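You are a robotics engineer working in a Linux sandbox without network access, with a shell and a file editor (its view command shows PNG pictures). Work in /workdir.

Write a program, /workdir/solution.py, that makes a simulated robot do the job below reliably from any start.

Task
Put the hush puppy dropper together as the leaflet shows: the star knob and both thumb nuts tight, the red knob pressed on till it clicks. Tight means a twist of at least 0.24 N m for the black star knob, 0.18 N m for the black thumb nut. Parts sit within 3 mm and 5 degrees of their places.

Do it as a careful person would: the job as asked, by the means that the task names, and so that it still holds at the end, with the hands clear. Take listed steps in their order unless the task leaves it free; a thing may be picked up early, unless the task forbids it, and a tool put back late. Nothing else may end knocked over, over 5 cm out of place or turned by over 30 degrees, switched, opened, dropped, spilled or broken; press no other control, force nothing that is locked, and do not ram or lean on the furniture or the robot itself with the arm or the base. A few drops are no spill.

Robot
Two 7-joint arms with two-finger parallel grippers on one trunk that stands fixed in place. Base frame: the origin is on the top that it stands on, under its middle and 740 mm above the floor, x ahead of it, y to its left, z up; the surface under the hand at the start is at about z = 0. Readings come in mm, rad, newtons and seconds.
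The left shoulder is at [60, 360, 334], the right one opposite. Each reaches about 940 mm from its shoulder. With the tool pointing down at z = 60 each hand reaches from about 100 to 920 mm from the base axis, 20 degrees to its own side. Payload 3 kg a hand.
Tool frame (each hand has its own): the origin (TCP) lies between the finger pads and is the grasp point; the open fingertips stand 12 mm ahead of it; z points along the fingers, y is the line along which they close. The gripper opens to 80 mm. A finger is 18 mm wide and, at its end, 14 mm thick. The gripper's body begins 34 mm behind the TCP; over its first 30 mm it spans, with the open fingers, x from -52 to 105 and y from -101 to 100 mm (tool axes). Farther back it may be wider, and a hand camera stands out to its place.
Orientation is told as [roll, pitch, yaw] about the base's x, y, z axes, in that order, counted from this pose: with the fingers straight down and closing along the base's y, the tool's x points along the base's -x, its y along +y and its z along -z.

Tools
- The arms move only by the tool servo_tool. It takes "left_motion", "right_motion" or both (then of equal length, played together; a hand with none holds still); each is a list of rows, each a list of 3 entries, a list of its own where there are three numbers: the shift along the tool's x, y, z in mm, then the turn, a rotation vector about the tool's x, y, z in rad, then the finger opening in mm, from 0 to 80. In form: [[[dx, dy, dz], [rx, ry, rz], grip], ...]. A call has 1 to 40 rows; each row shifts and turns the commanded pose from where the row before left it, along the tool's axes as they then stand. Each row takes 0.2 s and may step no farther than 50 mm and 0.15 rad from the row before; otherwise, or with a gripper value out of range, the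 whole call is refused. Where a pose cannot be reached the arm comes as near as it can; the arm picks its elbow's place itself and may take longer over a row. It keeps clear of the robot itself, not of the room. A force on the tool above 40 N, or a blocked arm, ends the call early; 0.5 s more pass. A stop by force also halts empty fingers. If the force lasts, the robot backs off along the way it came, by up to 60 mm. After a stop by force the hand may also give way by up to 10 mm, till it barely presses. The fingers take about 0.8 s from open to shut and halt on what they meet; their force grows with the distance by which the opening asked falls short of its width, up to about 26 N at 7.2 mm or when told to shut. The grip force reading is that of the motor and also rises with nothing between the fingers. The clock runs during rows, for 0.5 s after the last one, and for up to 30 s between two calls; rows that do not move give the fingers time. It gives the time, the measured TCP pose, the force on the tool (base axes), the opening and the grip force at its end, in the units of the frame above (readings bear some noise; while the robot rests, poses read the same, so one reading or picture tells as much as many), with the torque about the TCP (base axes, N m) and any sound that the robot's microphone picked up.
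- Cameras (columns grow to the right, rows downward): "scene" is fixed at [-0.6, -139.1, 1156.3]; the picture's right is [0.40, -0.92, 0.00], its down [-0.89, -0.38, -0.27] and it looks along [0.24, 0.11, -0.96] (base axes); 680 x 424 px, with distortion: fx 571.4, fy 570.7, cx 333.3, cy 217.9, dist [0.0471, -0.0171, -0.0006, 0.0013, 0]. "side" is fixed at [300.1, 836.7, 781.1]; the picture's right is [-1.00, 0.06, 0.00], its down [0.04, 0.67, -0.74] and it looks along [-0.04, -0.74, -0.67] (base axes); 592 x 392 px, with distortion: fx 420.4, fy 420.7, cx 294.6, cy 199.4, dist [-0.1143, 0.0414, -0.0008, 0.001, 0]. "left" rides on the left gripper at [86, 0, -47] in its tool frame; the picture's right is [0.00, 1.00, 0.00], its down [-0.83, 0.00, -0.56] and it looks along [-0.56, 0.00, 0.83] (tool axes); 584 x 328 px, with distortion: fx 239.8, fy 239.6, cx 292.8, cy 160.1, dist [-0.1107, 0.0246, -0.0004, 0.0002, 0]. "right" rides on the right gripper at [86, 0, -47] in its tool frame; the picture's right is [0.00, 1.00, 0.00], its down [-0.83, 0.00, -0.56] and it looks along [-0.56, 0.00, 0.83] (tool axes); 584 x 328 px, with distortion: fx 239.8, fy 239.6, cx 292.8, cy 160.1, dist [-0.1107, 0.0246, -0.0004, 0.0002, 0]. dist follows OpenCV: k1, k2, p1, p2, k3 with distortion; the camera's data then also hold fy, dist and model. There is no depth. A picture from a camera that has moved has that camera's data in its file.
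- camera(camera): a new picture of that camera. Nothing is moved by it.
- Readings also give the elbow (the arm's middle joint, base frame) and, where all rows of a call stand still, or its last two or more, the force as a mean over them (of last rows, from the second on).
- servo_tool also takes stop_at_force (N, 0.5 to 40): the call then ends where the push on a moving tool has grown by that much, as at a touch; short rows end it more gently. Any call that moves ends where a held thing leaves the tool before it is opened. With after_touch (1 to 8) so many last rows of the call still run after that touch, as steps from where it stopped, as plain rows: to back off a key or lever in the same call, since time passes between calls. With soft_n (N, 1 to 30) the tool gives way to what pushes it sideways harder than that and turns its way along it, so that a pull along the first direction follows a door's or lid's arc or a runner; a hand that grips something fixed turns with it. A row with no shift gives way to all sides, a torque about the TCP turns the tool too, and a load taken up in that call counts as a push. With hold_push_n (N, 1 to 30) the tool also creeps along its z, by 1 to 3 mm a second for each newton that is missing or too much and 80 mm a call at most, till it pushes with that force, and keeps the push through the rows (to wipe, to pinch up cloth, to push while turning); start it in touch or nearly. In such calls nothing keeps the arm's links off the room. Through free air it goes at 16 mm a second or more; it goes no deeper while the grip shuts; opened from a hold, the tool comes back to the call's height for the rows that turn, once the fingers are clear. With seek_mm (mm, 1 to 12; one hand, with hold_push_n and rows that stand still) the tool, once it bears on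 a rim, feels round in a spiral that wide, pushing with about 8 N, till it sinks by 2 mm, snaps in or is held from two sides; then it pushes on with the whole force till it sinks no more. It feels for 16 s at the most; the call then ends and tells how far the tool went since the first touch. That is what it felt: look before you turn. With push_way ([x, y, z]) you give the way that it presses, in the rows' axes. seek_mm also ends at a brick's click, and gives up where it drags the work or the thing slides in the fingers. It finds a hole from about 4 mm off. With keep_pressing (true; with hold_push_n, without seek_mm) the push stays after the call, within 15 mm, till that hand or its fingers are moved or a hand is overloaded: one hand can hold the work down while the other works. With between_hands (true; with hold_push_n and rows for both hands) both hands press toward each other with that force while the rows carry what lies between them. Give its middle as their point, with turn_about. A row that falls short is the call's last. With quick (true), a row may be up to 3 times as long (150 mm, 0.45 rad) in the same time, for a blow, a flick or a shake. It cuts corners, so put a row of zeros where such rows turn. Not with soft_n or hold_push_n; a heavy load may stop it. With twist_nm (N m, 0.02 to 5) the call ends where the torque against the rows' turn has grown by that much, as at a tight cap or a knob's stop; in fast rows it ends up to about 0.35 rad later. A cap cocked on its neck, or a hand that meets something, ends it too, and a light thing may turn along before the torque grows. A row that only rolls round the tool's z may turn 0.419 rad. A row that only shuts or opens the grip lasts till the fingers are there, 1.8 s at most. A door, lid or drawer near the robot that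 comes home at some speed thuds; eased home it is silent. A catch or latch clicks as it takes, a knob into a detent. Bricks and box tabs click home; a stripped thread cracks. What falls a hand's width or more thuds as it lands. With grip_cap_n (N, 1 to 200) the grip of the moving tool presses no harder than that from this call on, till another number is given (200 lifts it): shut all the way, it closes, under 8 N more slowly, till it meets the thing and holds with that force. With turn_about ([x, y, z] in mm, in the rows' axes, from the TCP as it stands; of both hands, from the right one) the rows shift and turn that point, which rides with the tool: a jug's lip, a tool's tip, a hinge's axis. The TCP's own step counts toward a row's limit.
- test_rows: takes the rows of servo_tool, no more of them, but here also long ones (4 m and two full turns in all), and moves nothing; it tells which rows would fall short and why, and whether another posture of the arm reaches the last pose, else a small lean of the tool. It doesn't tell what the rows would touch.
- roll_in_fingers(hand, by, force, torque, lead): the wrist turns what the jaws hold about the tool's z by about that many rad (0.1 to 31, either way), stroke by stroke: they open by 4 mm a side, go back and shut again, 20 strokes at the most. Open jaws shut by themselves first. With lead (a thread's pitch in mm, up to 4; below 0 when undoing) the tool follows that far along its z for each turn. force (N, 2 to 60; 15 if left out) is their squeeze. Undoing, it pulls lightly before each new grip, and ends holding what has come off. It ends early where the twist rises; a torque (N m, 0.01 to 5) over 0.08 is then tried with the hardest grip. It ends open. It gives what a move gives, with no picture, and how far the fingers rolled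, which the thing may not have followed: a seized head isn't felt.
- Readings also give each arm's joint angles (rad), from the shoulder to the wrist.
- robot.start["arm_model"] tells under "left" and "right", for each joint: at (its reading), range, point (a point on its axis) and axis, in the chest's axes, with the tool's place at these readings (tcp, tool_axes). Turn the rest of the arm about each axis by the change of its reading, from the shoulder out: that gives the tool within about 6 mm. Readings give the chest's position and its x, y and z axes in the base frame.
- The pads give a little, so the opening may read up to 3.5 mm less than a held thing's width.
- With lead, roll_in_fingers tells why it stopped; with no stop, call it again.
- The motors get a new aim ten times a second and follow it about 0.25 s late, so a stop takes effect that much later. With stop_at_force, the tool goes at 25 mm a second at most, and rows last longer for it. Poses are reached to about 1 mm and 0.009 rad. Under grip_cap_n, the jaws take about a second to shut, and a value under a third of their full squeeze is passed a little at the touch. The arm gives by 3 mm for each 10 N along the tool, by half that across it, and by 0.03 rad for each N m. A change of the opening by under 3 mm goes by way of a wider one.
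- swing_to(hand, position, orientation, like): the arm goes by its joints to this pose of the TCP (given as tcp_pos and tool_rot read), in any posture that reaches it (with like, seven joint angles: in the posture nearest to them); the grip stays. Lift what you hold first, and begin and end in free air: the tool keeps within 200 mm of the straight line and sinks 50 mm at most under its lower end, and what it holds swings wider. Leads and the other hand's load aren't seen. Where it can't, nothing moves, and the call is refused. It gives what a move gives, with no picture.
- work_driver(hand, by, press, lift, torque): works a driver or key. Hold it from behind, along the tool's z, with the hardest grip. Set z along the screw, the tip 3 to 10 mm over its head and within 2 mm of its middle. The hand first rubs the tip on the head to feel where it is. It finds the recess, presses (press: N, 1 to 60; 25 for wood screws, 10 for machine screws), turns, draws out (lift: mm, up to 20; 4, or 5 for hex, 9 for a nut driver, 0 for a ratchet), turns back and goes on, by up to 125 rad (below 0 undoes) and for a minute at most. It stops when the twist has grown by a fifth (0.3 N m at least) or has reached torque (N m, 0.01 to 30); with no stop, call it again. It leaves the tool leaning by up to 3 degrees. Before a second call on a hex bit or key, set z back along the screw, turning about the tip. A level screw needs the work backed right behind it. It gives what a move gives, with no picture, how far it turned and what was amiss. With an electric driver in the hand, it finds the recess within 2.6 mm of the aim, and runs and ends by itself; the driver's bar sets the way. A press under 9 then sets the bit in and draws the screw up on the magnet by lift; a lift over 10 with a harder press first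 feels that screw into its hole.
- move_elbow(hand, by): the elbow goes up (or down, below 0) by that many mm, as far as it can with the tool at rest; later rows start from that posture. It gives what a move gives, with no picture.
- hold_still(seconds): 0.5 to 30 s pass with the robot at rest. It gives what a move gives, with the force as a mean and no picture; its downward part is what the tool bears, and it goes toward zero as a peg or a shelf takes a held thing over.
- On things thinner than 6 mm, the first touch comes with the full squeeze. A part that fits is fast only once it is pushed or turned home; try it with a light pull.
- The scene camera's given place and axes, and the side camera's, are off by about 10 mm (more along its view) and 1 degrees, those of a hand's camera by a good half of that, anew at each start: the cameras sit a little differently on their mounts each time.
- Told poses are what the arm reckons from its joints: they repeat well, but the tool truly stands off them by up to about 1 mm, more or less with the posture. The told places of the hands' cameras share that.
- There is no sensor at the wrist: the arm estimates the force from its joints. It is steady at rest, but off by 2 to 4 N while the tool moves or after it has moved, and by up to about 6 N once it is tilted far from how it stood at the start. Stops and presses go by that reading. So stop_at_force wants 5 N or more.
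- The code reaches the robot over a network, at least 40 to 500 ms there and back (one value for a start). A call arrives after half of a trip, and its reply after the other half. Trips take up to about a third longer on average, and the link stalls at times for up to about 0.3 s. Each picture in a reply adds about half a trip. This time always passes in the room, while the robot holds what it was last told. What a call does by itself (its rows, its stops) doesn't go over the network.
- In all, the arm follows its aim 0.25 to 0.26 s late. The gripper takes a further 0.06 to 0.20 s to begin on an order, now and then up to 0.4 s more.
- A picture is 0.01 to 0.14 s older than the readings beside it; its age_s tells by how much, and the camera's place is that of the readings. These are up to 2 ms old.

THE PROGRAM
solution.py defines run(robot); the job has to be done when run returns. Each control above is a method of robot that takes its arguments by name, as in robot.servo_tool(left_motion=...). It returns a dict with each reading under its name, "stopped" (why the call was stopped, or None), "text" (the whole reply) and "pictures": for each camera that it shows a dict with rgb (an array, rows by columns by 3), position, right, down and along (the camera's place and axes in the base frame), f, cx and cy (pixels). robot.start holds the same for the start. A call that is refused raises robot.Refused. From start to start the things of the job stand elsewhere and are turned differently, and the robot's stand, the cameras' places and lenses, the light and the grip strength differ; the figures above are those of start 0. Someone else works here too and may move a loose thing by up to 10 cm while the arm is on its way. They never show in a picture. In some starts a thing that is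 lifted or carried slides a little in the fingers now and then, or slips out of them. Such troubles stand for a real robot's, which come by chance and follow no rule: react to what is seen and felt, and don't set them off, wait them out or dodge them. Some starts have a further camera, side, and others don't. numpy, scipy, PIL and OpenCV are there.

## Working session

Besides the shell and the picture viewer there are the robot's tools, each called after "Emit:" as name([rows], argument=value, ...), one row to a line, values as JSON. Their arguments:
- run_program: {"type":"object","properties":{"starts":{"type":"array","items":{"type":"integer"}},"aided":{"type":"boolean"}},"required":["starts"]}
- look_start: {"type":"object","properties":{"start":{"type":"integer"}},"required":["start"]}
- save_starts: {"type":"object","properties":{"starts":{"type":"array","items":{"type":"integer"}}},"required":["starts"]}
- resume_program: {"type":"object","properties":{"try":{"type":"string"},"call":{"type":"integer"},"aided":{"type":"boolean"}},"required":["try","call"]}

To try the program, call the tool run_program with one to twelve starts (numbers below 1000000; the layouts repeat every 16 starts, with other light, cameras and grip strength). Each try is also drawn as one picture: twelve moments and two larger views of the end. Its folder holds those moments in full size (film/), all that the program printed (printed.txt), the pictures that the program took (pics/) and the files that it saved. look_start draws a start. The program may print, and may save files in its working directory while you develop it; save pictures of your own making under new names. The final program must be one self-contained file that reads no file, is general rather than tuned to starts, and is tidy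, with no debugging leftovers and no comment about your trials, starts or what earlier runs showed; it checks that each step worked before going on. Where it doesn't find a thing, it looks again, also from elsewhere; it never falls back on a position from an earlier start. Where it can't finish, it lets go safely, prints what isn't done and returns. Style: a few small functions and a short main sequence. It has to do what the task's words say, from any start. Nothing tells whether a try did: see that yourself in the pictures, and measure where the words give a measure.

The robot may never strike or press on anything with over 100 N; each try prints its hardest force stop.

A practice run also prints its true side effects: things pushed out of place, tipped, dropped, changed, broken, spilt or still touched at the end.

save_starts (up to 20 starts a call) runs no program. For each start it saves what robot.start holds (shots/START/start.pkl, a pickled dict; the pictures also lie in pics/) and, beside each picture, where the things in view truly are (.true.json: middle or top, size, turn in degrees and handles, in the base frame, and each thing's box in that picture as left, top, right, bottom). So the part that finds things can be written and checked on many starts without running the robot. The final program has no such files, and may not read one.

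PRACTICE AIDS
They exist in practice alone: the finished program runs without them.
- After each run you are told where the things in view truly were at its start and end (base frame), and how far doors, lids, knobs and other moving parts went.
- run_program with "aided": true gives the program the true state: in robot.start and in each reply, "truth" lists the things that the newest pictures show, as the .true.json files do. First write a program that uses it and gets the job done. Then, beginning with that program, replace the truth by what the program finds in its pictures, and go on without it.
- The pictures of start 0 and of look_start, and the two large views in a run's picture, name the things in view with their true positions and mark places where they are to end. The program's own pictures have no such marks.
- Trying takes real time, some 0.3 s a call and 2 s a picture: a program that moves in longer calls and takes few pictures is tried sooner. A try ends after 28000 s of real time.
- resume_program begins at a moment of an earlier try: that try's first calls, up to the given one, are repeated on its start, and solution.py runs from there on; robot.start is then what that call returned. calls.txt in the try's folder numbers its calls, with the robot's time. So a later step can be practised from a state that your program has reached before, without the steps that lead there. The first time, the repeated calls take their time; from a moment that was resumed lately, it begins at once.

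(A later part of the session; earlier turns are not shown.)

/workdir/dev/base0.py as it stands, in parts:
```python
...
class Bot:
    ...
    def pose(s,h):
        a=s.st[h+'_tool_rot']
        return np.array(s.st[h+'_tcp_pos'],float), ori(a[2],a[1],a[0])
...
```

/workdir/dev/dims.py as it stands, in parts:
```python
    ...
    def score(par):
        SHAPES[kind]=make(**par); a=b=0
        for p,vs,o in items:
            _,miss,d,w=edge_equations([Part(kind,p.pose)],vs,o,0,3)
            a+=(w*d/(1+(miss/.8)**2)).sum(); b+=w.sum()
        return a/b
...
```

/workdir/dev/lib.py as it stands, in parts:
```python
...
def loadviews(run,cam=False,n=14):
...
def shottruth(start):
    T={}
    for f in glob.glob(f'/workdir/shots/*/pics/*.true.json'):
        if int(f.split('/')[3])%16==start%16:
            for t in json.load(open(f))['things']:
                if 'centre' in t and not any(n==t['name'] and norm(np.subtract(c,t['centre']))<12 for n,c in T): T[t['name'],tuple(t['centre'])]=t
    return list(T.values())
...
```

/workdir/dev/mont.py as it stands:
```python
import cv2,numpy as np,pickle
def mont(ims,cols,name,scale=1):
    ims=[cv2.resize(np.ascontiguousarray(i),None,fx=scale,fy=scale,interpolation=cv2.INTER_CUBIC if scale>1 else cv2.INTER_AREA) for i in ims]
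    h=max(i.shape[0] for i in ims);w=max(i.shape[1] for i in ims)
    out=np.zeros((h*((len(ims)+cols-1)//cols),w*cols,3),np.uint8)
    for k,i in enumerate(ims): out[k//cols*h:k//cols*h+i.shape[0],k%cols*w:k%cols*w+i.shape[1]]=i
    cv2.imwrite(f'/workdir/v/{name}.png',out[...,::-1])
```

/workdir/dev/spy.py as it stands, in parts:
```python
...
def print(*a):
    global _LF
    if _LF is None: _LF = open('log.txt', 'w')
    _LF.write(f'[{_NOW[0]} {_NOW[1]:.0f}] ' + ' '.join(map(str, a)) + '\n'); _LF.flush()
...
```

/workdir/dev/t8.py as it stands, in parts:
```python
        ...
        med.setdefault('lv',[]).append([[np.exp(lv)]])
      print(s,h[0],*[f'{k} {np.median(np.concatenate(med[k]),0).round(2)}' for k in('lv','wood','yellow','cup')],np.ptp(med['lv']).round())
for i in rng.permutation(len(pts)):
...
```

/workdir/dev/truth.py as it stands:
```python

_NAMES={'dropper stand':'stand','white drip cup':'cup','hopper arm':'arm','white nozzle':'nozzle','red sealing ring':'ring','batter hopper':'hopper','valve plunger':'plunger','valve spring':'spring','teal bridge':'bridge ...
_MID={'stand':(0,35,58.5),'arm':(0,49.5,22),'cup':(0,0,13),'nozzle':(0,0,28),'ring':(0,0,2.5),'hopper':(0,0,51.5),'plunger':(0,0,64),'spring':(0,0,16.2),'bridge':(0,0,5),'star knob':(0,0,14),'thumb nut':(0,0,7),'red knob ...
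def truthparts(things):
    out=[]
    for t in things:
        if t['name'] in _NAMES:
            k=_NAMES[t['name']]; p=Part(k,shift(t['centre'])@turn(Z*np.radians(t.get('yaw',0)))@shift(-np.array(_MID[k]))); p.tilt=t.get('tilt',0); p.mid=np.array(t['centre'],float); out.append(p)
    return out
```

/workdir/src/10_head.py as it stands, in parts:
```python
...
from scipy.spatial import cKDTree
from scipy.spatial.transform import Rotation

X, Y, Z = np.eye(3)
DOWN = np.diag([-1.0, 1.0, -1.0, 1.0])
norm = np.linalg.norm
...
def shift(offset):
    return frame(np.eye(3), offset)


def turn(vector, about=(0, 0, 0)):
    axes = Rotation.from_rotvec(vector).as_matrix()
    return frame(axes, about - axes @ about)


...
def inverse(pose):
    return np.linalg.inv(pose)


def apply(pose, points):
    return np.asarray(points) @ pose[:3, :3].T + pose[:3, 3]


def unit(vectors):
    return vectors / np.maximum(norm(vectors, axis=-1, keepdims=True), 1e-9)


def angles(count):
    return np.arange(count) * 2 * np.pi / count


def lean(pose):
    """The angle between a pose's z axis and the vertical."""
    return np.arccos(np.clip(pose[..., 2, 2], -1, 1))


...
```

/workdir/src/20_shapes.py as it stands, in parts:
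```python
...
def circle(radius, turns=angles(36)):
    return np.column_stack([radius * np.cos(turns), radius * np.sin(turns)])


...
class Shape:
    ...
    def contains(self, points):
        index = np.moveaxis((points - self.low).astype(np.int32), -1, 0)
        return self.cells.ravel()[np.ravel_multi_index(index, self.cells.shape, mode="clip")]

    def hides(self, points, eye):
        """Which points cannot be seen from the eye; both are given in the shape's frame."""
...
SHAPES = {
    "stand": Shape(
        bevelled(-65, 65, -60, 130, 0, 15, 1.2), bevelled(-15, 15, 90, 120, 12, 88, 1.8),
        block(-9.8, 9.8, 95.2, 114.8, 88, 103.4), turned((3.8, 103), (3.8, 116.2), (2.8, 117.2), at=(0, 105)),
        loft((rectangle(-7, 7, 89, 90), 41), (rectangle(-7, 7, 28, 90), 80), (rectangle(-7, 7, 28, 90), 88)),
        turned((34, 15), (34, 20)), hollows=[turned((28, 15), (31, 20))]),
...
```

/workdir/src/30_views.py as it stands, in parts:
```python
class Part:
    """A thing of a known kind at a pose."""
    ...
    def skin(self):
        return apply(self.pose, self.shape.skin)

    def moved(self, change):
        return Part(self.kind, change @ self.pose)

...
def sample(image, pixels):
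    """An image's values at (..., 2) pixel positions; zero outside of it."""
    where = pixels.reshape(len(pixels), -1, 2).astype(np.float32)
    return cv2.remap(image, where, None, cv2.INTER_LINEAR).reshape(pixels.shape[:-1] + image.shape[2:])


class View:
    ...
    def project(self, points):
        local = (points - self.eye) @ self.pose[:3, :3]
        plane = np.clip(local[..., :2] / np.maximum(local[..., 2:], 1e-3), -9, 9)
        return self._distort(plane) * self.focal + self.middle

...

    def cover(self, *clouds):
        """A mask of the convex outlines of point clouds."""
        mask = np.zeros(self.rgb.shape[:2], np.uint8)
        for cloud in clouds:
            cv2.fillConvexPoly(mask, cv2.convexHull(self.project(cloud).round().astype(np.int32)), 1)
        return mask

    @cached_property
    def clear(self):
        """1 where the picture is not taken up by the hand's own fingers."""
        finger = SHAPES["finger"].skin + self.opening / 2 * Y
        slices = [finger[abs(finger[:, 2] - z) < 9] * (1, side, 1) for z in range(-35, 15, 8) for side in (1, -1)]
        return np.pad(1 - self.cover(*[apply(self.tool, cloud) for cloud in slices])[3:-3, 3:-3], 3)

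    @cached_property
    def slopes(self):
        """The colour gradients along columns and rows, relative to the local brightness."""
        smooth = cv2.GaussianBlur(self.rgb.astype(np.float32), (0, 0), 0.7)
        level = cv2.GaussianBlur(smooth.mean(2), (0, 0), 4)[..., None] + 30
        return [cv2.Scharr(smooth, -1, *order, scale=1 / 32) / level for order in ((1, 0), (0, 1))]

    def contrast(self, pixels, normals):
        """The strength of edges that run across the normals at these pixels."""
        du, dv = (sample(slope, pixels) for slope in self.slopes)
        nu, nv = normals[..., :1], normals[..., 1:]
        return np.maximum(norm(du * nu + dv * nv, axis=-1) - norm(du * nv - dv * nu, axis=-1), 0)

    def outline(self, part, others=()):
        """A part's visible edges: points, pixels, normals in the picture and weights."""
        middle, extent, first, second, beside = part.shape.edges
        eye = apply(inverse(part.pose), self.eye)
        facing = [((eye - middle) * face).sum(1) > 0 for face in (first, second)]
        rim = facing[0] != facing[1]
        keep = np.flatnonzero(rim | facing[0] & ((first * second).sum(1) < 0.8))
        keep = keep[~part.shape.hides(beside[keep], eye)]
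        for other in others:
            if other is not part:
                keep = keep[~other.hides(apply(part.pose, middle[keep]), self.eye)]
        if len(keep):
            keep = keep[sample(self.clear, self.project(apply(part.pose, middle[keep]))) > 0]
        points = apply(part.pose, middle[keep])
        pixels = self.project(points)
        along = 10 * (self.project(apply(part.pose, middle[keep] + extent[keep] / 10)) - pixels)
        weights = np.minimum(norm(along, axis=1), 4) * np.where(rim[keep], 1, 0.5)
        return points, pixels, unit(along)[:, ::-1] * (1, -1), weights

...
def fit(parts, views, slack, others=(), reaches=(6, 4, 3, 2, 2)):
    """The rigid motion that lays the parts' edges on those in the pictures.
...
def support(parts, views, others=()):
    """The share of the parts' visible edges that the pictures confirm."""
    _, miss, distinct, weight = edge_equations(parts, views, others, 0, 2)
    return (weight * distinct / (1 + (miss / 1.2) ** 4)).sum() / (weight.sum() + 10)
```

View /workdir/v/a.png

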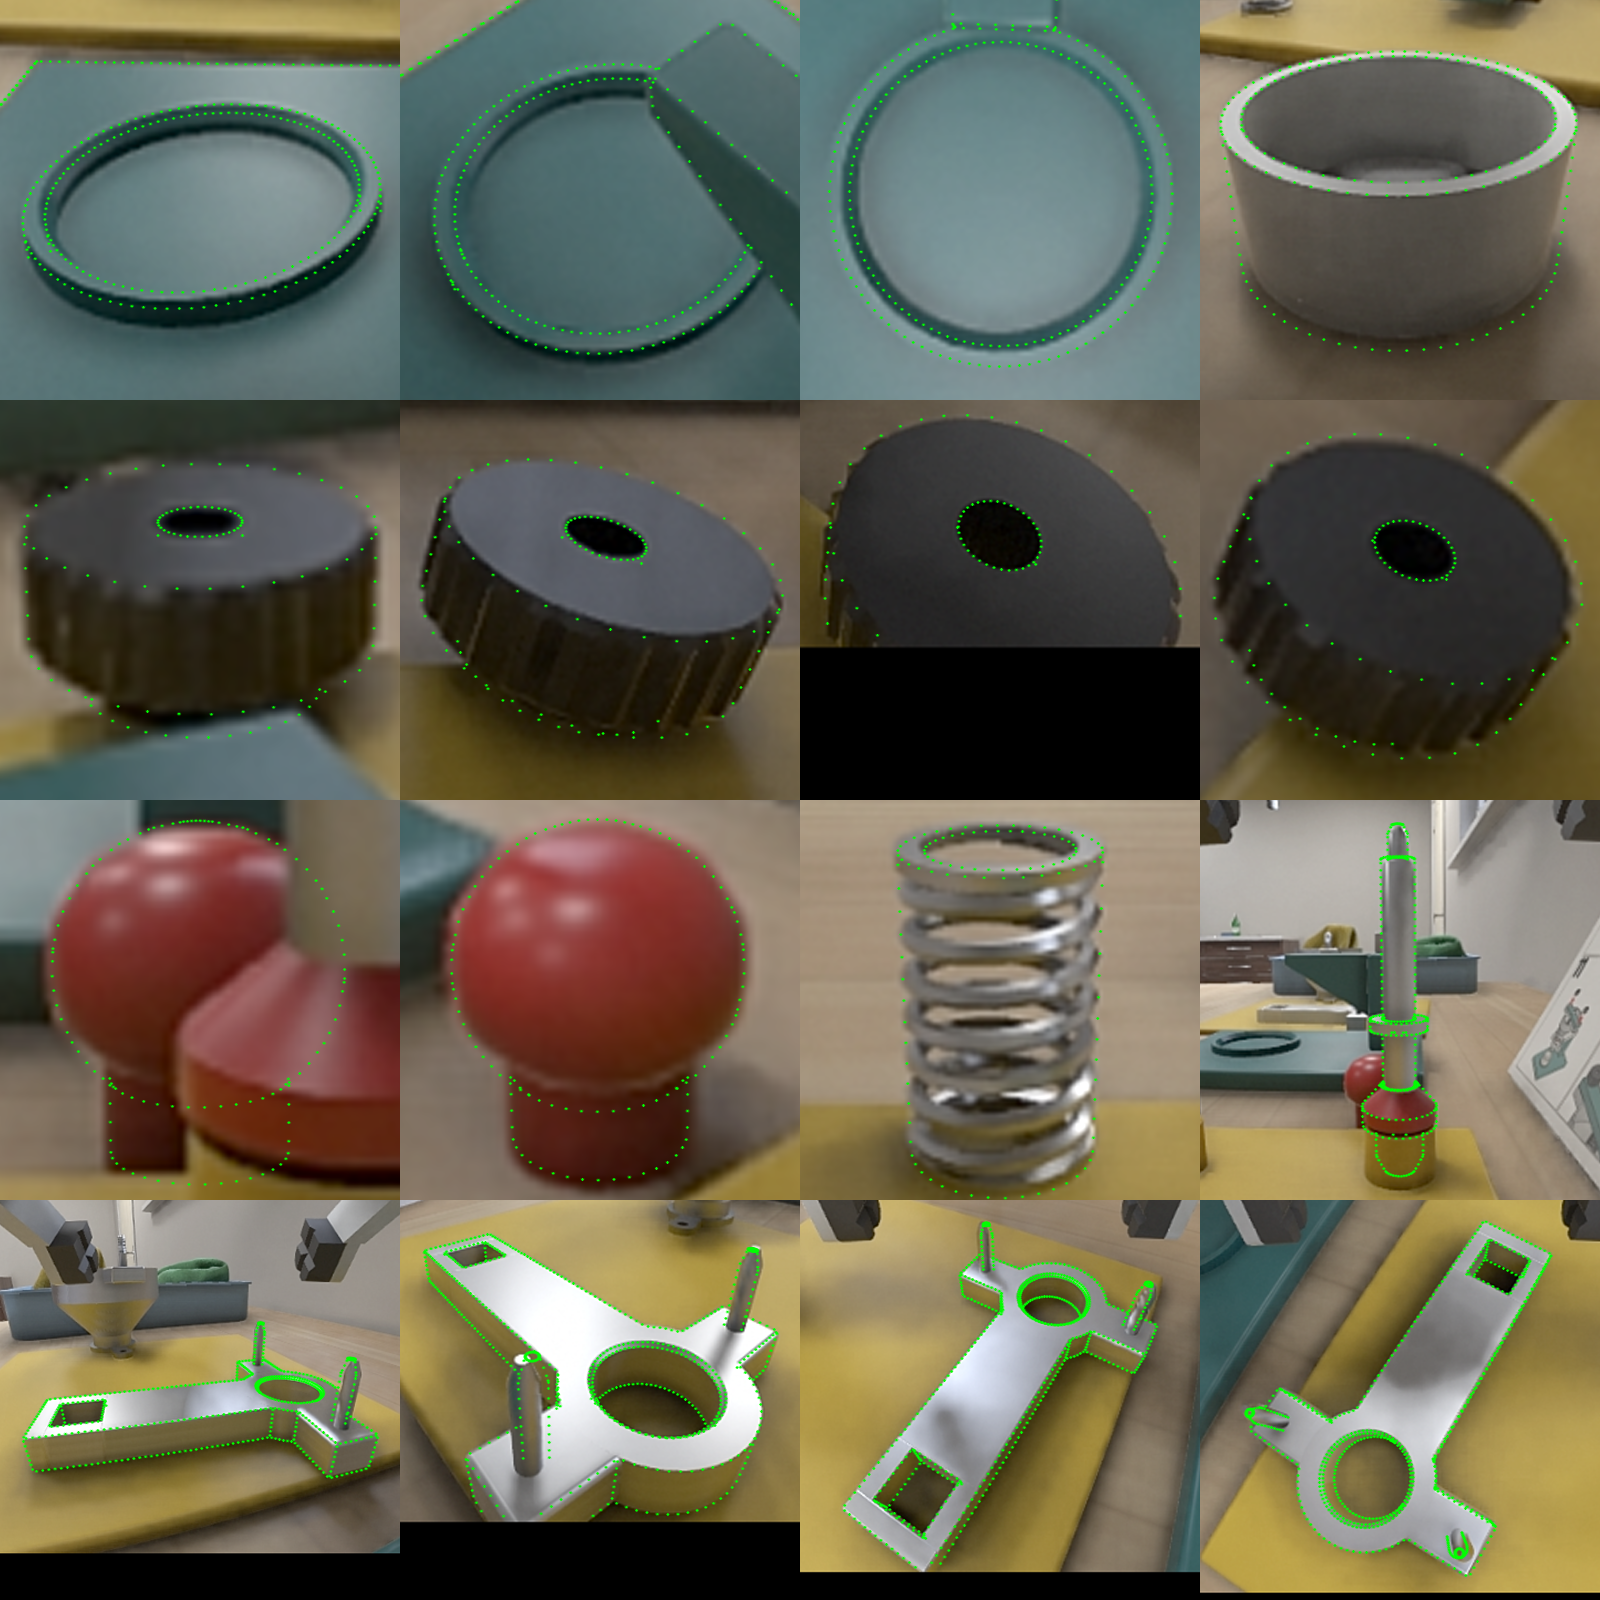

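```bash
cd /workdir && rm -f v/a.png && sed -i "s/for k in('lv','wood','yellow','cup')\],np.ptp(med\['lv'\]).round())/for k in('wood',)],end='; ')/" dev/t8.py && python3 dev/t8.py
```

```text
0 l wood [0.17 0.28 0.03]; 0 r wood [0.17 0.24 0.08]; 1 l wood [ 0.18  0.28 -0.09]; 1 r wood [ 0.21  0.27 -0.02]; 3 l wood [ 0.2   0.24 -0.09]; 3 r wood [ 0.16  0.23 -0.05]; 4 l wood [ 0.22  0.29 -0.16]; 4 r wood [ 0.21  0.29 -0.04]; 5 l wood [ 0.15  0.21 -0.04]; 5 r wood [ 0.13  0.21 -0.01]; 7 l wood [ 0.18  0.26 -0.07]; 7 r wood [ 0.15  0.23 -0.05]; 8 l wood [ 0.14  0.22 -0.08]; 8 r wood [ 0.13  0.18 -0.04]; 9 l wood [ 0.23  0.28 -0.14]; 9 r wood [ 0.14  0.21 -0.01]; 11 l wood [ 0.17  0.23 -0.03]; 11 r wood [0.17 0.25 0.  ]; 12 l wood [ 0.14  0.19 -0.12]; 12 r wood [ 0.12  0.17 -0.03]; 13 l wood [ 0.15  0.23 -0.09]; 13 r wood [ 0.15  0.2  -0.03]; 15 l wood [ 0.18  0.22 -0.11]; 15 r wood [ 0.16  0.2  -0.05]; 
```

View /workdir/v/a.png

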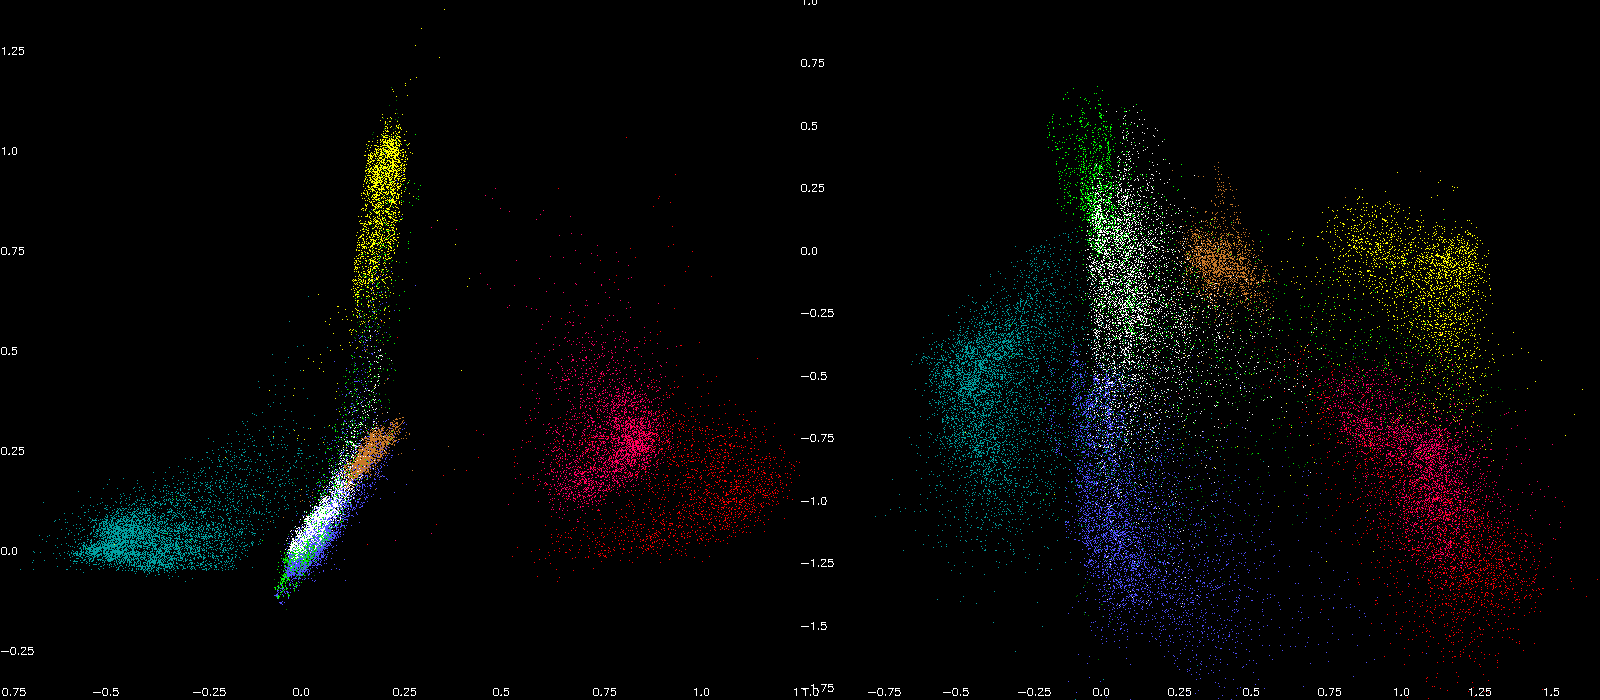

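```bash
cd /workdir && python3 - <<'E'
s=open('src/30_views.py').read()
s=s.replace('''    def contrast(self''','''    @cached_property
    def colours(self):
        """How far each pixel (0 to 255) has each colour, judged against the wood of the table."""
        r, g, b = np.log(cv2.GaussianBlur(self.rgb.astype(np.float32), (0, 0), 0.8) + 12).transpose(2, 0, 1)
        wooden = (abs(r - b - 0.45) < 0.2) & (r - g < 0.35) & (r > np.percentile(r, 30))
        warmth, level = np.median(np.append((r - b)[wooden], 0.4)), np.percentile(r, 70)
        red, teal, yellow = expit((r - g - 0.47) / 0.04), expit((g - r - 0.14) / 0.03), expit((g - b - 0.5) / 0.05)
        warm, dark = expit((r - b - 0.65 * warmth) / 0.025), expit((level - g - 0.62) / 0.1)
        plain = (1 - red) * (1 - teal)
        ground = plain * warm * expit((g - level + 1) / 0.1)
        shares = {"red": red, "teal": teal, "yellow": plain * yellow, "ground": ground, "steel": plain - ground,
                  "white": plain * (1 - warm) * (1 - dark), "black": plain * dark * (1 - yellow)}
        return {name: (255 * share).astype(np.uint8) for name, share in shares.items()}

    @cached_property
    def edge_maps(self):
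        """Nearness (0 to 255) to an edge, for eight directions, stacked one above the other."""
        maps, (du, dv) = [], self.slopes
        for nu, nv in circle(1, angles(16)[:8]).astype(np.float32):
            strength = np.maximum(norm(du * nu + dv * nv, axis=-1) - norm(du * nv - dv * nu, axis=-1), 0)
            distinct = (255 * strength ** 2 / (strength ** 2 + 0.07 ** 2)).astype(np.uint8)
            maps.append(cv2.GaussianBlur(cv2.dilate(distinct, np.ones((3, 3))), (0, 0), 1.2) * self.clear)
        return np.vstack(maps)

    def sees(self, points):
        return sample(self.clear, self.project(points)) > 0

    def contrast(self''')
open('src/30_views.py','w').write(s)
s=open('src/10_head.py').read()
s=s.replace("import Rotation\n","import Rotation\nfrom scipy.special import expit\n")
open('src/10_head.py','w').write(s)
E
cat > src/40_find.py <<'E'

# ---------------------------------------------------------------- finding

CELL = 5
TABLE = np.stack(np.meshgrid(np.arange(20, 700, CELL), np.arange(-640, 760, CELL), 0.0, indexing="ij"), -1)[:, :, 0]
FREE = (15, 15, 15, 0.5, 0.5, 0.5)
LEVEL = (15, 15, 15, 1e-4, 1e-4, 0.5)


def attitudes(leans, headings, spins=1):
    """Orientations: spun about the own axis, leant over by these degrees, and headed all round."""
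    return [turn(Z * heading) @ turn(X * np.radians(degrees)) @ turn(Z * spin / 2)
            for degrees, heading, spin in product(leans, angles(headings), angles(spins))]


TUMBLED = attitudes([0, 180], 1) + attitudes([30, 150], 8) + attitudes([60, 90, 120], 14)

# Per kind: colour; height and size of the patch that it makes from above; ways in which it may rest.
LOOKS = {
    "stand": ("teal", 15, 45, attitudes([0], 60)),
    "bridge": ("teal", 18, 12, attitudes([0], 72)[:36] + attitudes([90], 72)[:36]),
    "hopper": ("steel", 60, 30, attitudes([0], 48)[:24] + attitudes([62], 36) + attitudes([180], 48)[:24]),
    "arm": ("white", 20, 18, attitudes([0, 168], 60)),
    "ring": ("red", 14, 15, attitudes([0], 1) + attitudes([30], 8)),
    "plunger": ("red", 26, 9, attitudes([0], 1) + attitudes([75, 93], 48)),
    "red knob": ("red", 24, 10, TUMBLED),
    "cup": ("white", 22, 18, TUMBLED),
    "nozzle": ("white", 34, 14, TUMBLED),
    "star knob": ("black", 22, 11, TUMBLED),
    "thumb nut": ("black", 13, 8, TUMBLED),
    "spring": ("steel", 20, 6, attitudes([0], 1) + attitudes([60], 14) + attitudes([90], 24)[:12]),
}


def top_view(views, colour, height, hidden_by=()):
    """The mean share of a colour over the table at this height."""
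    total, count = np.zeros((2,) + TABLE.shape[:2])
    for view in views:
        pixels, shown = view.project(TABLE + height * Z), view.clear * (1 - view.cover(*hidden_by))
        total += sample(view.colours[colour] * shown, pixels) / 255
        count += sample(shown, pixels)
    return total / (count + 0.3)


def likely_spots(kind, views, known, count=5):
    colour, height, size, _ = LOOKS[kind]
    share = top_view(views, colour, height)
    patches = ndimage.gaussian_filter(share, size / CELL) - ndimage.gaussian_filter(share, 2.2 * size / CELL)
    peaks = (patches == ndimage.maximum_filter(patches, 5)) & (patches > 0.015)
    spots = TABLE[peaks][np.argsort(-patches[peaks])] + height * Z
    for part in known:
        spots = spots[cKDTree(part.skin[:, :2]).query(spots[:, :2])[0] > 6]
    return spots[:count]


def best_shift(part, views, shifts):
    """The shift at which a part's edges and colour roughly match the pictures best, with its score."""
    scores = np.zeros(len(shifts))
    for view in views:
        _, pixels, normals, weights = view.outline(part)
        if len(pixels):
            pick = np.searchsorted(weights.cumsum(), np.linspace(0.01, 0.99, 60) * weights.sum())
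            slide = view.project(part.centre + shifts) - view.project(part.centre)
            layer = np.round(np.arctan2(normals[pick, 1], normals[pick, 0]) * 8 / np.pi) % 8
            stacked = pixels[pick] + np.outer(layer, (0, len(view.rgb)))
            scores += sample(view.edge_maps, stacked[:, None] + slide).mean(0)
            scores += sample(view.colours[LOOKS[part.kind][0]], view.project(part.skin[:30, None]) + slide).mean(0) / 2
    return scores.max(), part.moved(shift(shifts[scores.argmax()]))


def likeness(part, views, others=()):
    """How well the pictures show this part at this pose, by edges and colour (0 to 1)."""
    points, shares = part.skin[:150], [np.zeros(10)]
    if part.kind == "plunger":
        points = apply(part.pose, part.shape.skin[abs(part.shape.skin[:, 2] - 26) < 7])
    for view in views:
        shown = view.sees(points)
        for other in others:
            if other is not part:
                shown &= ~other.hides(points, view.eye)
        shares.append(sample(view.colours[LOOKS[part.kind][0]], view.project(points))[shown] / 255)
    return support([part], views, others) * min(0.3 + 1.4 * np.concatenate(shares).mean(), 1)


def settle(part, views, others=(), reaches=(6, 4, 3, 2, 2)):
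    """The part fitted to the pictures; exactly upright unless they clearly show a lean."""
    part = part.moved(fit([part], views, FREE, others, reaches))
    if part.kind in REVERSIBLE and lean(part.pose) > np.pi / 2:
        part = Part(part.kind, part.pose @ turn(np.pi * X, part.shape.centre))
    if lean(part.pose) > 0.3:
        return part
    level = part.moved(turn(unit(np.cross(part.pose[:3, 2], Z)) * lean(part.pose), part.centre))
    level = level.moved(fit([level], views, LEVEL, others, (3, 2)))
    return level if support([level], views, others) > support([part], views, others) - 0.03 else part


def overlap(part, others):
    return any(other.shape.contains(apply(inverse(other.pose), part.skin)).mean() > 0.15
               or part.shape.contains(apply(inverse(part.pose), other.skin)).mean() > 0.15 for other in others)


def match(kind, spot, views, known):
    """The poses near a spot that could be those of a part of this kind, with their likeness."""
    shape = SHAPES[kind]
    views = sorted((view for view in views if view.sees(spot[None])[0]), key=lambda view: norm(view.eye - spot))[:5]
    others = [part for part in known if norm(part.centre - spot) < part.shape.radius + shape.radius + 40]
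    span = np.linspace(-1, 1, 15 if shape.radius < 50 else 29) * (6 + 0.4 * shape.radius)
    shifts, guesses = np.array(list(product(span, span, (0, 8, 16)))), []
    for attitude in LOOKS[kind][3]:
        part = Part(kind, attitude)
        anchor = apply(attitude, 26 * Z) if kind == "plunger" else part.centre
        guesses.append(best_shift(part.moved(shift([*(spot - anchor)[:2], -part.skin[:, 2].min()])), views[:4], shifts))
    guesses.sort(key=lambda guess: -guess[0])
    upright = [guess for guess in guesses if lean(guess[1].pose) < 0.01]
    fits = [settle(part, views, others) for _, part in dict.fromkeys(upright[:1] + guesses[:3])]
    return [(likeness(part, views, others) + 0.03 * (lean(part.pose) < 0.01), part) for part in fits
            if -5 < part.skin[:, 2].min() < 30 and not overlap(part, others)]


def find(kind, views, known):
    """The likeliest part of this kind on the table, besides the known ones, with its likeness."""
    matches = [found for spot in likely_spots(kind, views, known) for found in match(kind, spot, views, known)]
    return sorted(matches, key=lambda found: -found[0])

E
python3 - <<'E'
s=open('/workdir/src/20_shapes.py').read()
s=s.rstrip('\n')+'\nREVERSIBLE = ("ring", "spring", "bridge")\n\n'
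open('/workdir/src/20_shapes.py','w').write(s)
E
cat > dev/t9.py <<'E'
exec(open('/workdir/dev/lib.py').read())
for run in sys.argv[1:]:
    s=int(run.split('start')[1]); V=loadviews(run); P=truthparts(shottruth(s)); known=[]; t=time.time(); out=[]
    for kind in [*list(LOOKS)[:-1],'thumb nut','spring']:
        F=find(kind,V,known)
        err=lambda q:min(norm(apply(q.pose,_MID[kind])-p.mid) for p in P if p.kind==kind)
        if not F: out.append(kind+' NONE'); continue
        sc,q=F[0]; known.append(q); p=min([p for p in P if p.kind==kind],key=lambda p:norm(p.mid-q.centre))
        bad=err(q)>2.5 or abs(np.degrees(lean(q.pose))-p.tilt)>5
        out.append(f"{kind[:4]} {sc*100:.0f}/{100*max([a for a,b in F if err(b)>15]+[0]):.0f}"+(f" BAD {err(q):.0f}mm {np.degrees(lean(q.pose)):.0f}v{p.tilt}" if bad else ''))
    print(s,'%.0fs'%(time.time()-t),', '.join(out),flush=True)
    pickle.dump([(p.kind,p.pose) for p in known],open(f'/workdir/runs/{run}/found.pkl','wb'))
E
export OMP_NUM_THREADS=1 OPENBLAS_NUM_THREADS=1; python3 dev/t9.py 007_start{0,1,3,4,5,7} & python3 dev/t9.py 007_start{8,9,11,12,13,15}; wait
```

```text
8 61s stan 69/30, brid 56/56 BAD 16mm 0v0, hopp 68/18, arm 78/27, ring 75/33, plun 62/29, red  79/26, cup 82/41, nozz 72/28, star 69/38, thum 88/41, thum 86/41, spri 61/45
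0 66s stan 61/26, brid 60/60 BAD 15mm 0v0, hopp 68/29, arm 70/14, ring 70/33, plun 58/28, red  81/24, cup 35/35 BAD 512mm 149v0, nozz 27/27 BAD 759mm 124v0, star 69/40, thum 88/43, thum 84/44, spri 73/40
9 64s stan 63/32, brid 59/59 BAD 16mm 0v0, hopp 33/33 BAD 325mm 13v62, arm 67/25, ring 69/31 BAD 2mm 9v0, plun 55/25, red  76/26, cup 77/58, nozz 69/48, star 76/39, thum 89/43, thum 83/43 BAD 1mm 7v0, spri 53/50 BAD 3mm 0v0
1 61s stan 66/33, brid 79/58, hopp 31/31 BAD 332mm 7v62, arm 75/26, ring 78/36, plun 63/26, red  89/29, cup 84/33, nozz 72/30, star 71/67, thum 89/45, thum 79/49, spri 65/54
3 74s stan 66/39, brid 59/59 BAD 16mm 0v0, hopp 63/19, arm 73/26, ring 75/30 BAD 1mm 9v0, plun 62/31, red  87/30, cup 87/42, nozz 71/46, star 71/36, thum 85/42, thum 84/42, spri 71/42
11 79s stan 61/33, brid 59/59 BAD 16mm 0v0, hopp 53/19, arm 70/23, ring 70/30 BAD 1mm 11v0, plun 57/26, red  78/26, cup 81/47, nozz 65/41, star 71/68, thum 84/49, thum 83/49, spri 67/37
12 71s stan 58/37 BAD 4mm 0v0, brid 55/53 BAD 13mm 0v0, hopp 55/22 BAD 4mm 0v0, arm 62/27, ring 71/28, plun 50/23, red  78/25, cup 83/55, nozz 60/38, star 67/42 BAD 4mm 0v0, thum 84/38, thum 82/38 BAD 3mm 0v0, spri 61/61 BAD 714mm 67v0
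4 76s stan 67/36, brid 60/60 BAD 16mm 0v0, hopp 40/40 BAD 372mm 38v0, arm 72/25, ring 74/30 BAD 1mm 8v0, plun 60/33, red  88/27, cup 81/34, nozz 69/32, star 67/44, thum 92/42, thum 78/42, spri 45/44 BAD 3mm 84v90
5 78s stan 67/43, brid 56/56 BAD 15mm 0v0, hopp 61/20, arm 76/28, ring 79/31, plun 62/31, red  92/30, cup 79/43, nozz 71/31, star 73/37, thum 89/41, thum 86/41, spri 60/43
13 83s stan 58/24, brid 83/83 BAD 734mm 62v0, hopp 61/18, arm 69/27, ring 74/30 BAD 1mm 9v0, plun 59/23, red  74/28, cup 85/41, nozz 62/27, star 66/30, thum 87/38, thum 82/38, spri 65/45
7 84s stan 71/36, brid 60/60 BAD 16mm 0v0, hopp 51/32, arm 74/27, ring 77/33 BAD 1mm 9v0, plun 63/24 BAD 3mm 0v0, red  83/29, cup 80/40, nozz 75/28, star 73/39, thum 89/34, thum 83/34, spri 69/56
15 88s stan 67/29 BAD 3mm 0v0, brid 56/55 BAD 13mm 0v0, hopp 59/20, arm 73/27, ring 72/29, plun 58/28, red  86/29, cup 79/48, nozz 73/30, star 72/40 BAD 3mm 0v0, thum 89/42, thum 84/42, spri 60/50
```

```bash
cd /workdir && python3 - <<'E'
s=open('src/40_find.py').read()
a=s.index('def likely_spots'); b=s.index('def likeness')
s=s[:a]+'''def likely_spots(kind, views, known, count=8):
    """Places where a patch of the kind's colour and size lies amid bare table."""
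    colour, height, size, _ = LOOKS[kind]
    share, bare = top_view(views, colour, height), top_view(views, "ground", 4) > 0.6
    patches = ndimage.gaussian_filter(share, size / CELL) - ndimage.gaussian_filter(share, 2.2 * size / CELL)
    patches *= ndimage.gaussian_filter(1.0 * bare, (20 + size) / CELL) ** 2
    peaks = (patches == ndimage.maximum_filter(patches, 5)) & (patches > 0.001)
    spots = TABLE[peaks][np.argsort(-patches[peaks])] + height * Z
    for part in known:
        spots = spots[cKDTree(part.skin[:, :2]).query(spots[:, :2])[0] > 6]
    return spots[:count]


def rough_match(part, views):
    """The part shifted to where its edges and colour match the pictures best, with a score."""
    probes, best = [], np.zeros(3)
    for view in views:
        _, pixels, normals, weights = view.outline(part, most=100)
        if len(pixels):
            pick = np.searchsorted(weights.cumsum(), np.linspace(0.01, 0.99, 50) * weights.sum())
            layer = np.round(np.arctan2(normals[pick, 1], normals[pick, 0]) * 8 / np.pi) % 8
            probes.append((view, pixels[pick] + np.outer(layer, (0, len(view.rgb))),
                           view.project(apply(part.pose, part.shape.skin[:25]))))
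    for span, heights in ((np.linspace(-0.9, 0.9, 9 + 2 * int(part.shape.radius / 14)) * part.shape.radius, [8]),
                          (np.linspace(-5, 5, 5), [-8, 0, 8])):
        shifts = best + np.stack(np.meshgrid(span, span, heights), -1).reshape(-1, 3)
        scores = np.zeros(len(shifts))
        for view, edges, inside in probes:
            slide = view.project(part.centre + shifts) - view.project(part.centre)
            scores += sample(view.edge_maps, edges[:, None] + slide).mean(0)
            scores += sample(view.colours[LOOKS[part.kind][0]], inside[:, None] + slide).mean(0) / 2
        best = shifts[scores.argmax()]
    return scores.max(), part.moved(shift(best))


'''+s[b:]
a=s.index('def match(')
s=s[:a]+'''def match(kind, spot, rests, views, known):
    """Poses near a spot that a part of this kind could have, each with its likeness."""
    views = sorted((view for view in views if view.sees(spot[None])[0]), key=lambda view: norm(view.eye - spot))[:6]
    others = [part for part in known if norm(part.centre - spot) < part.shape.radius + SHAPES[kind].radius + 20]
    guesses = []
    for part in [Part(kind, rest) for rest in rests if len(views) > 1]:
        patch = apply(part.pose, 26 * Z) if kind == "plunger" else part.centre
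        guesses.append(rough_match(part.moved(shift([*(spot - patch)[:2], -part.skin[:, 2].min()])), views[:4]))
    fits = [settle(part, views, others) for _, part in sorted(guesses, key=lambda guess: -guess[0])[:1 + len(rests) // 25]]
    return [(likeness(part, views, others) + 0.03 * (lean(part.pose) < 0.01), part) for part in fits
            if -5 < part.skin[:, 2].min() < 25 and not overlap(part, others)]


def find(kind, views, known):
    """What may be a part of this kind, besides the known ones: likeness and part, the best first."""
    spots, matches = likely_spots(kind, views, known), []
    for upright, spot in product((True, False), spots):
        matches += match(kind, spot, [rest for rest in LOOKS[kind][3] if (lean(rest) < 0.01) == upright], views, known)
        if any(score > SURE[kind] for score, _ in matches):
            break
    return sorted(matches, key=lambda found: -found[0])

SURE = dict(zip(LOOKS, (.55, .68, .5, .6, .62, .5, .72, .72, .6, .76, .64, .62)))
'''
s=s.replace('''    "star knob": ("black", 22, 11, TUMBLED),
    "thumb nut": ("black", 13, 8, TUMBLED),
''','''    "thumb nut": ("black", 13, 8, TUMBLED),
    "star knob": ("black", 22, 11, TUMBLED),
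''').replace("views, others) - 0.03 else","views, others) - 0.06 else")
open('src/40_find.py','w').write(s)
s=open('src/30_views.py').read()
s=s.replace("def outline(self, part, others=()):","def outline(self, part, others=(), most=500):")
s=s.replace("        keep = keep[~part.shape.hides(","        keep = keep[::len(keep) // most + 1]\n        keep = keep[~part.shape.hides(")
open('src/30_views.py','w').write(s)
s=open('dev/t9.py').read()
s=s.replace("[*list(LOOKS)[:-1],'thumb nut','spring']","[*list(LOOKS)[:-2],'thumb nut','star knob','spring']").replace("err(q)>2.5","err(q)>4")
s=s.replace("for run in sys.argv[1:]:","if os.environ.get('ALL'): SURE={k:2 for k in SURE}\nfor run in sys.argv[1:]:")
open('dev/t9.py','w').write(s)
E
export OMP_NUM_THREADS=1 OPENBLAS_NUM_THREADS=1; python3 dev/t9.py 007_start{0,1,3,4,5,7} & python3 dev/t9.py 007_start{8,9,11,12,13,15}; wait
```

```text
0 27s stan 61/0, brid 83/0, hopp 21/21 BAD 214mm 58v0, arm 68/16, ring 70/25, plun 59/0, red  81/0, cup 79/26, nozz 64/0, thum 84/0, thum 87/0, star 71/0, spri 72/0
8 38s stan 68/0, brid 83/0, hopp 20/20 BAD 594mm 68v0, arm 77/22, ring 73/29, plun 62/0, red  80/0, cup 81/30, nozz 72/0, thum 87/0, thum 86/0, star 70/0, spri 61/43
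1 21s stan 66/0, brid 79/0, hopp 24/24 BAD 234mm 0v62, arm 75/26, ring 78/27, plun 61/0, red  88/0, cup 83/0, nozz 71/0, thum 89/0, thum 77/40, star 72/0, spri 64/0
9 15s stan 64/0, brid 77/0, hopp 20/20 BAD 233mm 0v62, arm 66/18, ring 70/23, plun 55/0, red  76/0, cup 76/0, nozz 68/6, thum 83/0, thum 90/0, star 76/0, spri 56/49
3 12s stan 66/0, brid 81/0, hopp 23/23 BAD 218mm 0v0, arm 72/0, ring 74/15, plun 63/31, red  86/0, cup 86/28, nozz 70/6, thum 85/0, thum 85/0, star 72/0, spri 71/0
11 9s stan 60/0, brid 81/0, hopp 53/18, arm 68/17, ring 67/24, plun 57/0, red  76/0, cup 78/33, nozz 65/6, thum 82/0, thum 83/0, star 71/0, spri 68/0
12 12s stan 57/0 BAD 4mm 0v0, brid 74/0, hopp 55/17, arm 61/17, ring 71/28, plun 50/0, red  79/0, cup 81/0, nozz 63/9, thum 83/0, thum 76/35, star 67/0, spri 61/37
4 14s stan 67/0, brid 83/0, hopp 21/21 BAD 664mm 0v0, arm 70/18, ring 75/28, plun 60/0, red  87/0, cup 80/0, nozz 67/7, thum 92/0, thum 79/39, star 69/0, spri 48/41 BAD 3mm 83v90
13 11s stan 61/8, brid 84/0, hopp 58/19, arm 70/25, ring 73/22, plun 60/0, red  76/0, cup 85/29, nozz 62/0, thum 88/0, thum 84/0, star 65/26, spri 64/0
5 13s stan 68/0, brid 81/0, hopp 20/20 BAD 518mm 0v0, arm 74/22, ring 78/21, plun 63/0, red  91/0, cup 80/32, nozz 69/0, thum 87/0, thum 89/0, star 73/0, spri 60/44
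7 7s stan 71/0, brid 85/0, hopp 52/19, arm 72/14, ring 76/27, plun 63/0, red  83/0, cup 83/0, nozz 76/6, thum 84/0, thum 89/0, star 75/0, spri 70/0
15 16s stan 65/0, brid 78/0, hopp 20/20 BAD 225mm 58v0, arm 73/25, ring 71/24, plun 58/27, red  84/0, cup 79/0, nozz 68/14, thum 83/0, thum 84/0, star 73/0, spri 63/0
```

```bash
cd /workdir && cat > dev/t10.py <<'E'
exec(open('/workdir/dev/lib.py').read())
ims=[]
for s in (0,1,8,15):
    V=loadviews(f'007_start{s}')
    a=np.dstack([top_view(V,'steel',50),top_view(V,'ground',4),top_view(V,'yellow',8)])
    ims.append((a[::-1,::-1]*255).astype(np.uint8))
mont(ims,2,'a',2.6)
V=loadviews('007_start1'); mont([V[i].rgb for i in (0,7,10,13)],2,'b',1.2)
E
python3 dev/t10.py
```

```text
(no output)
```

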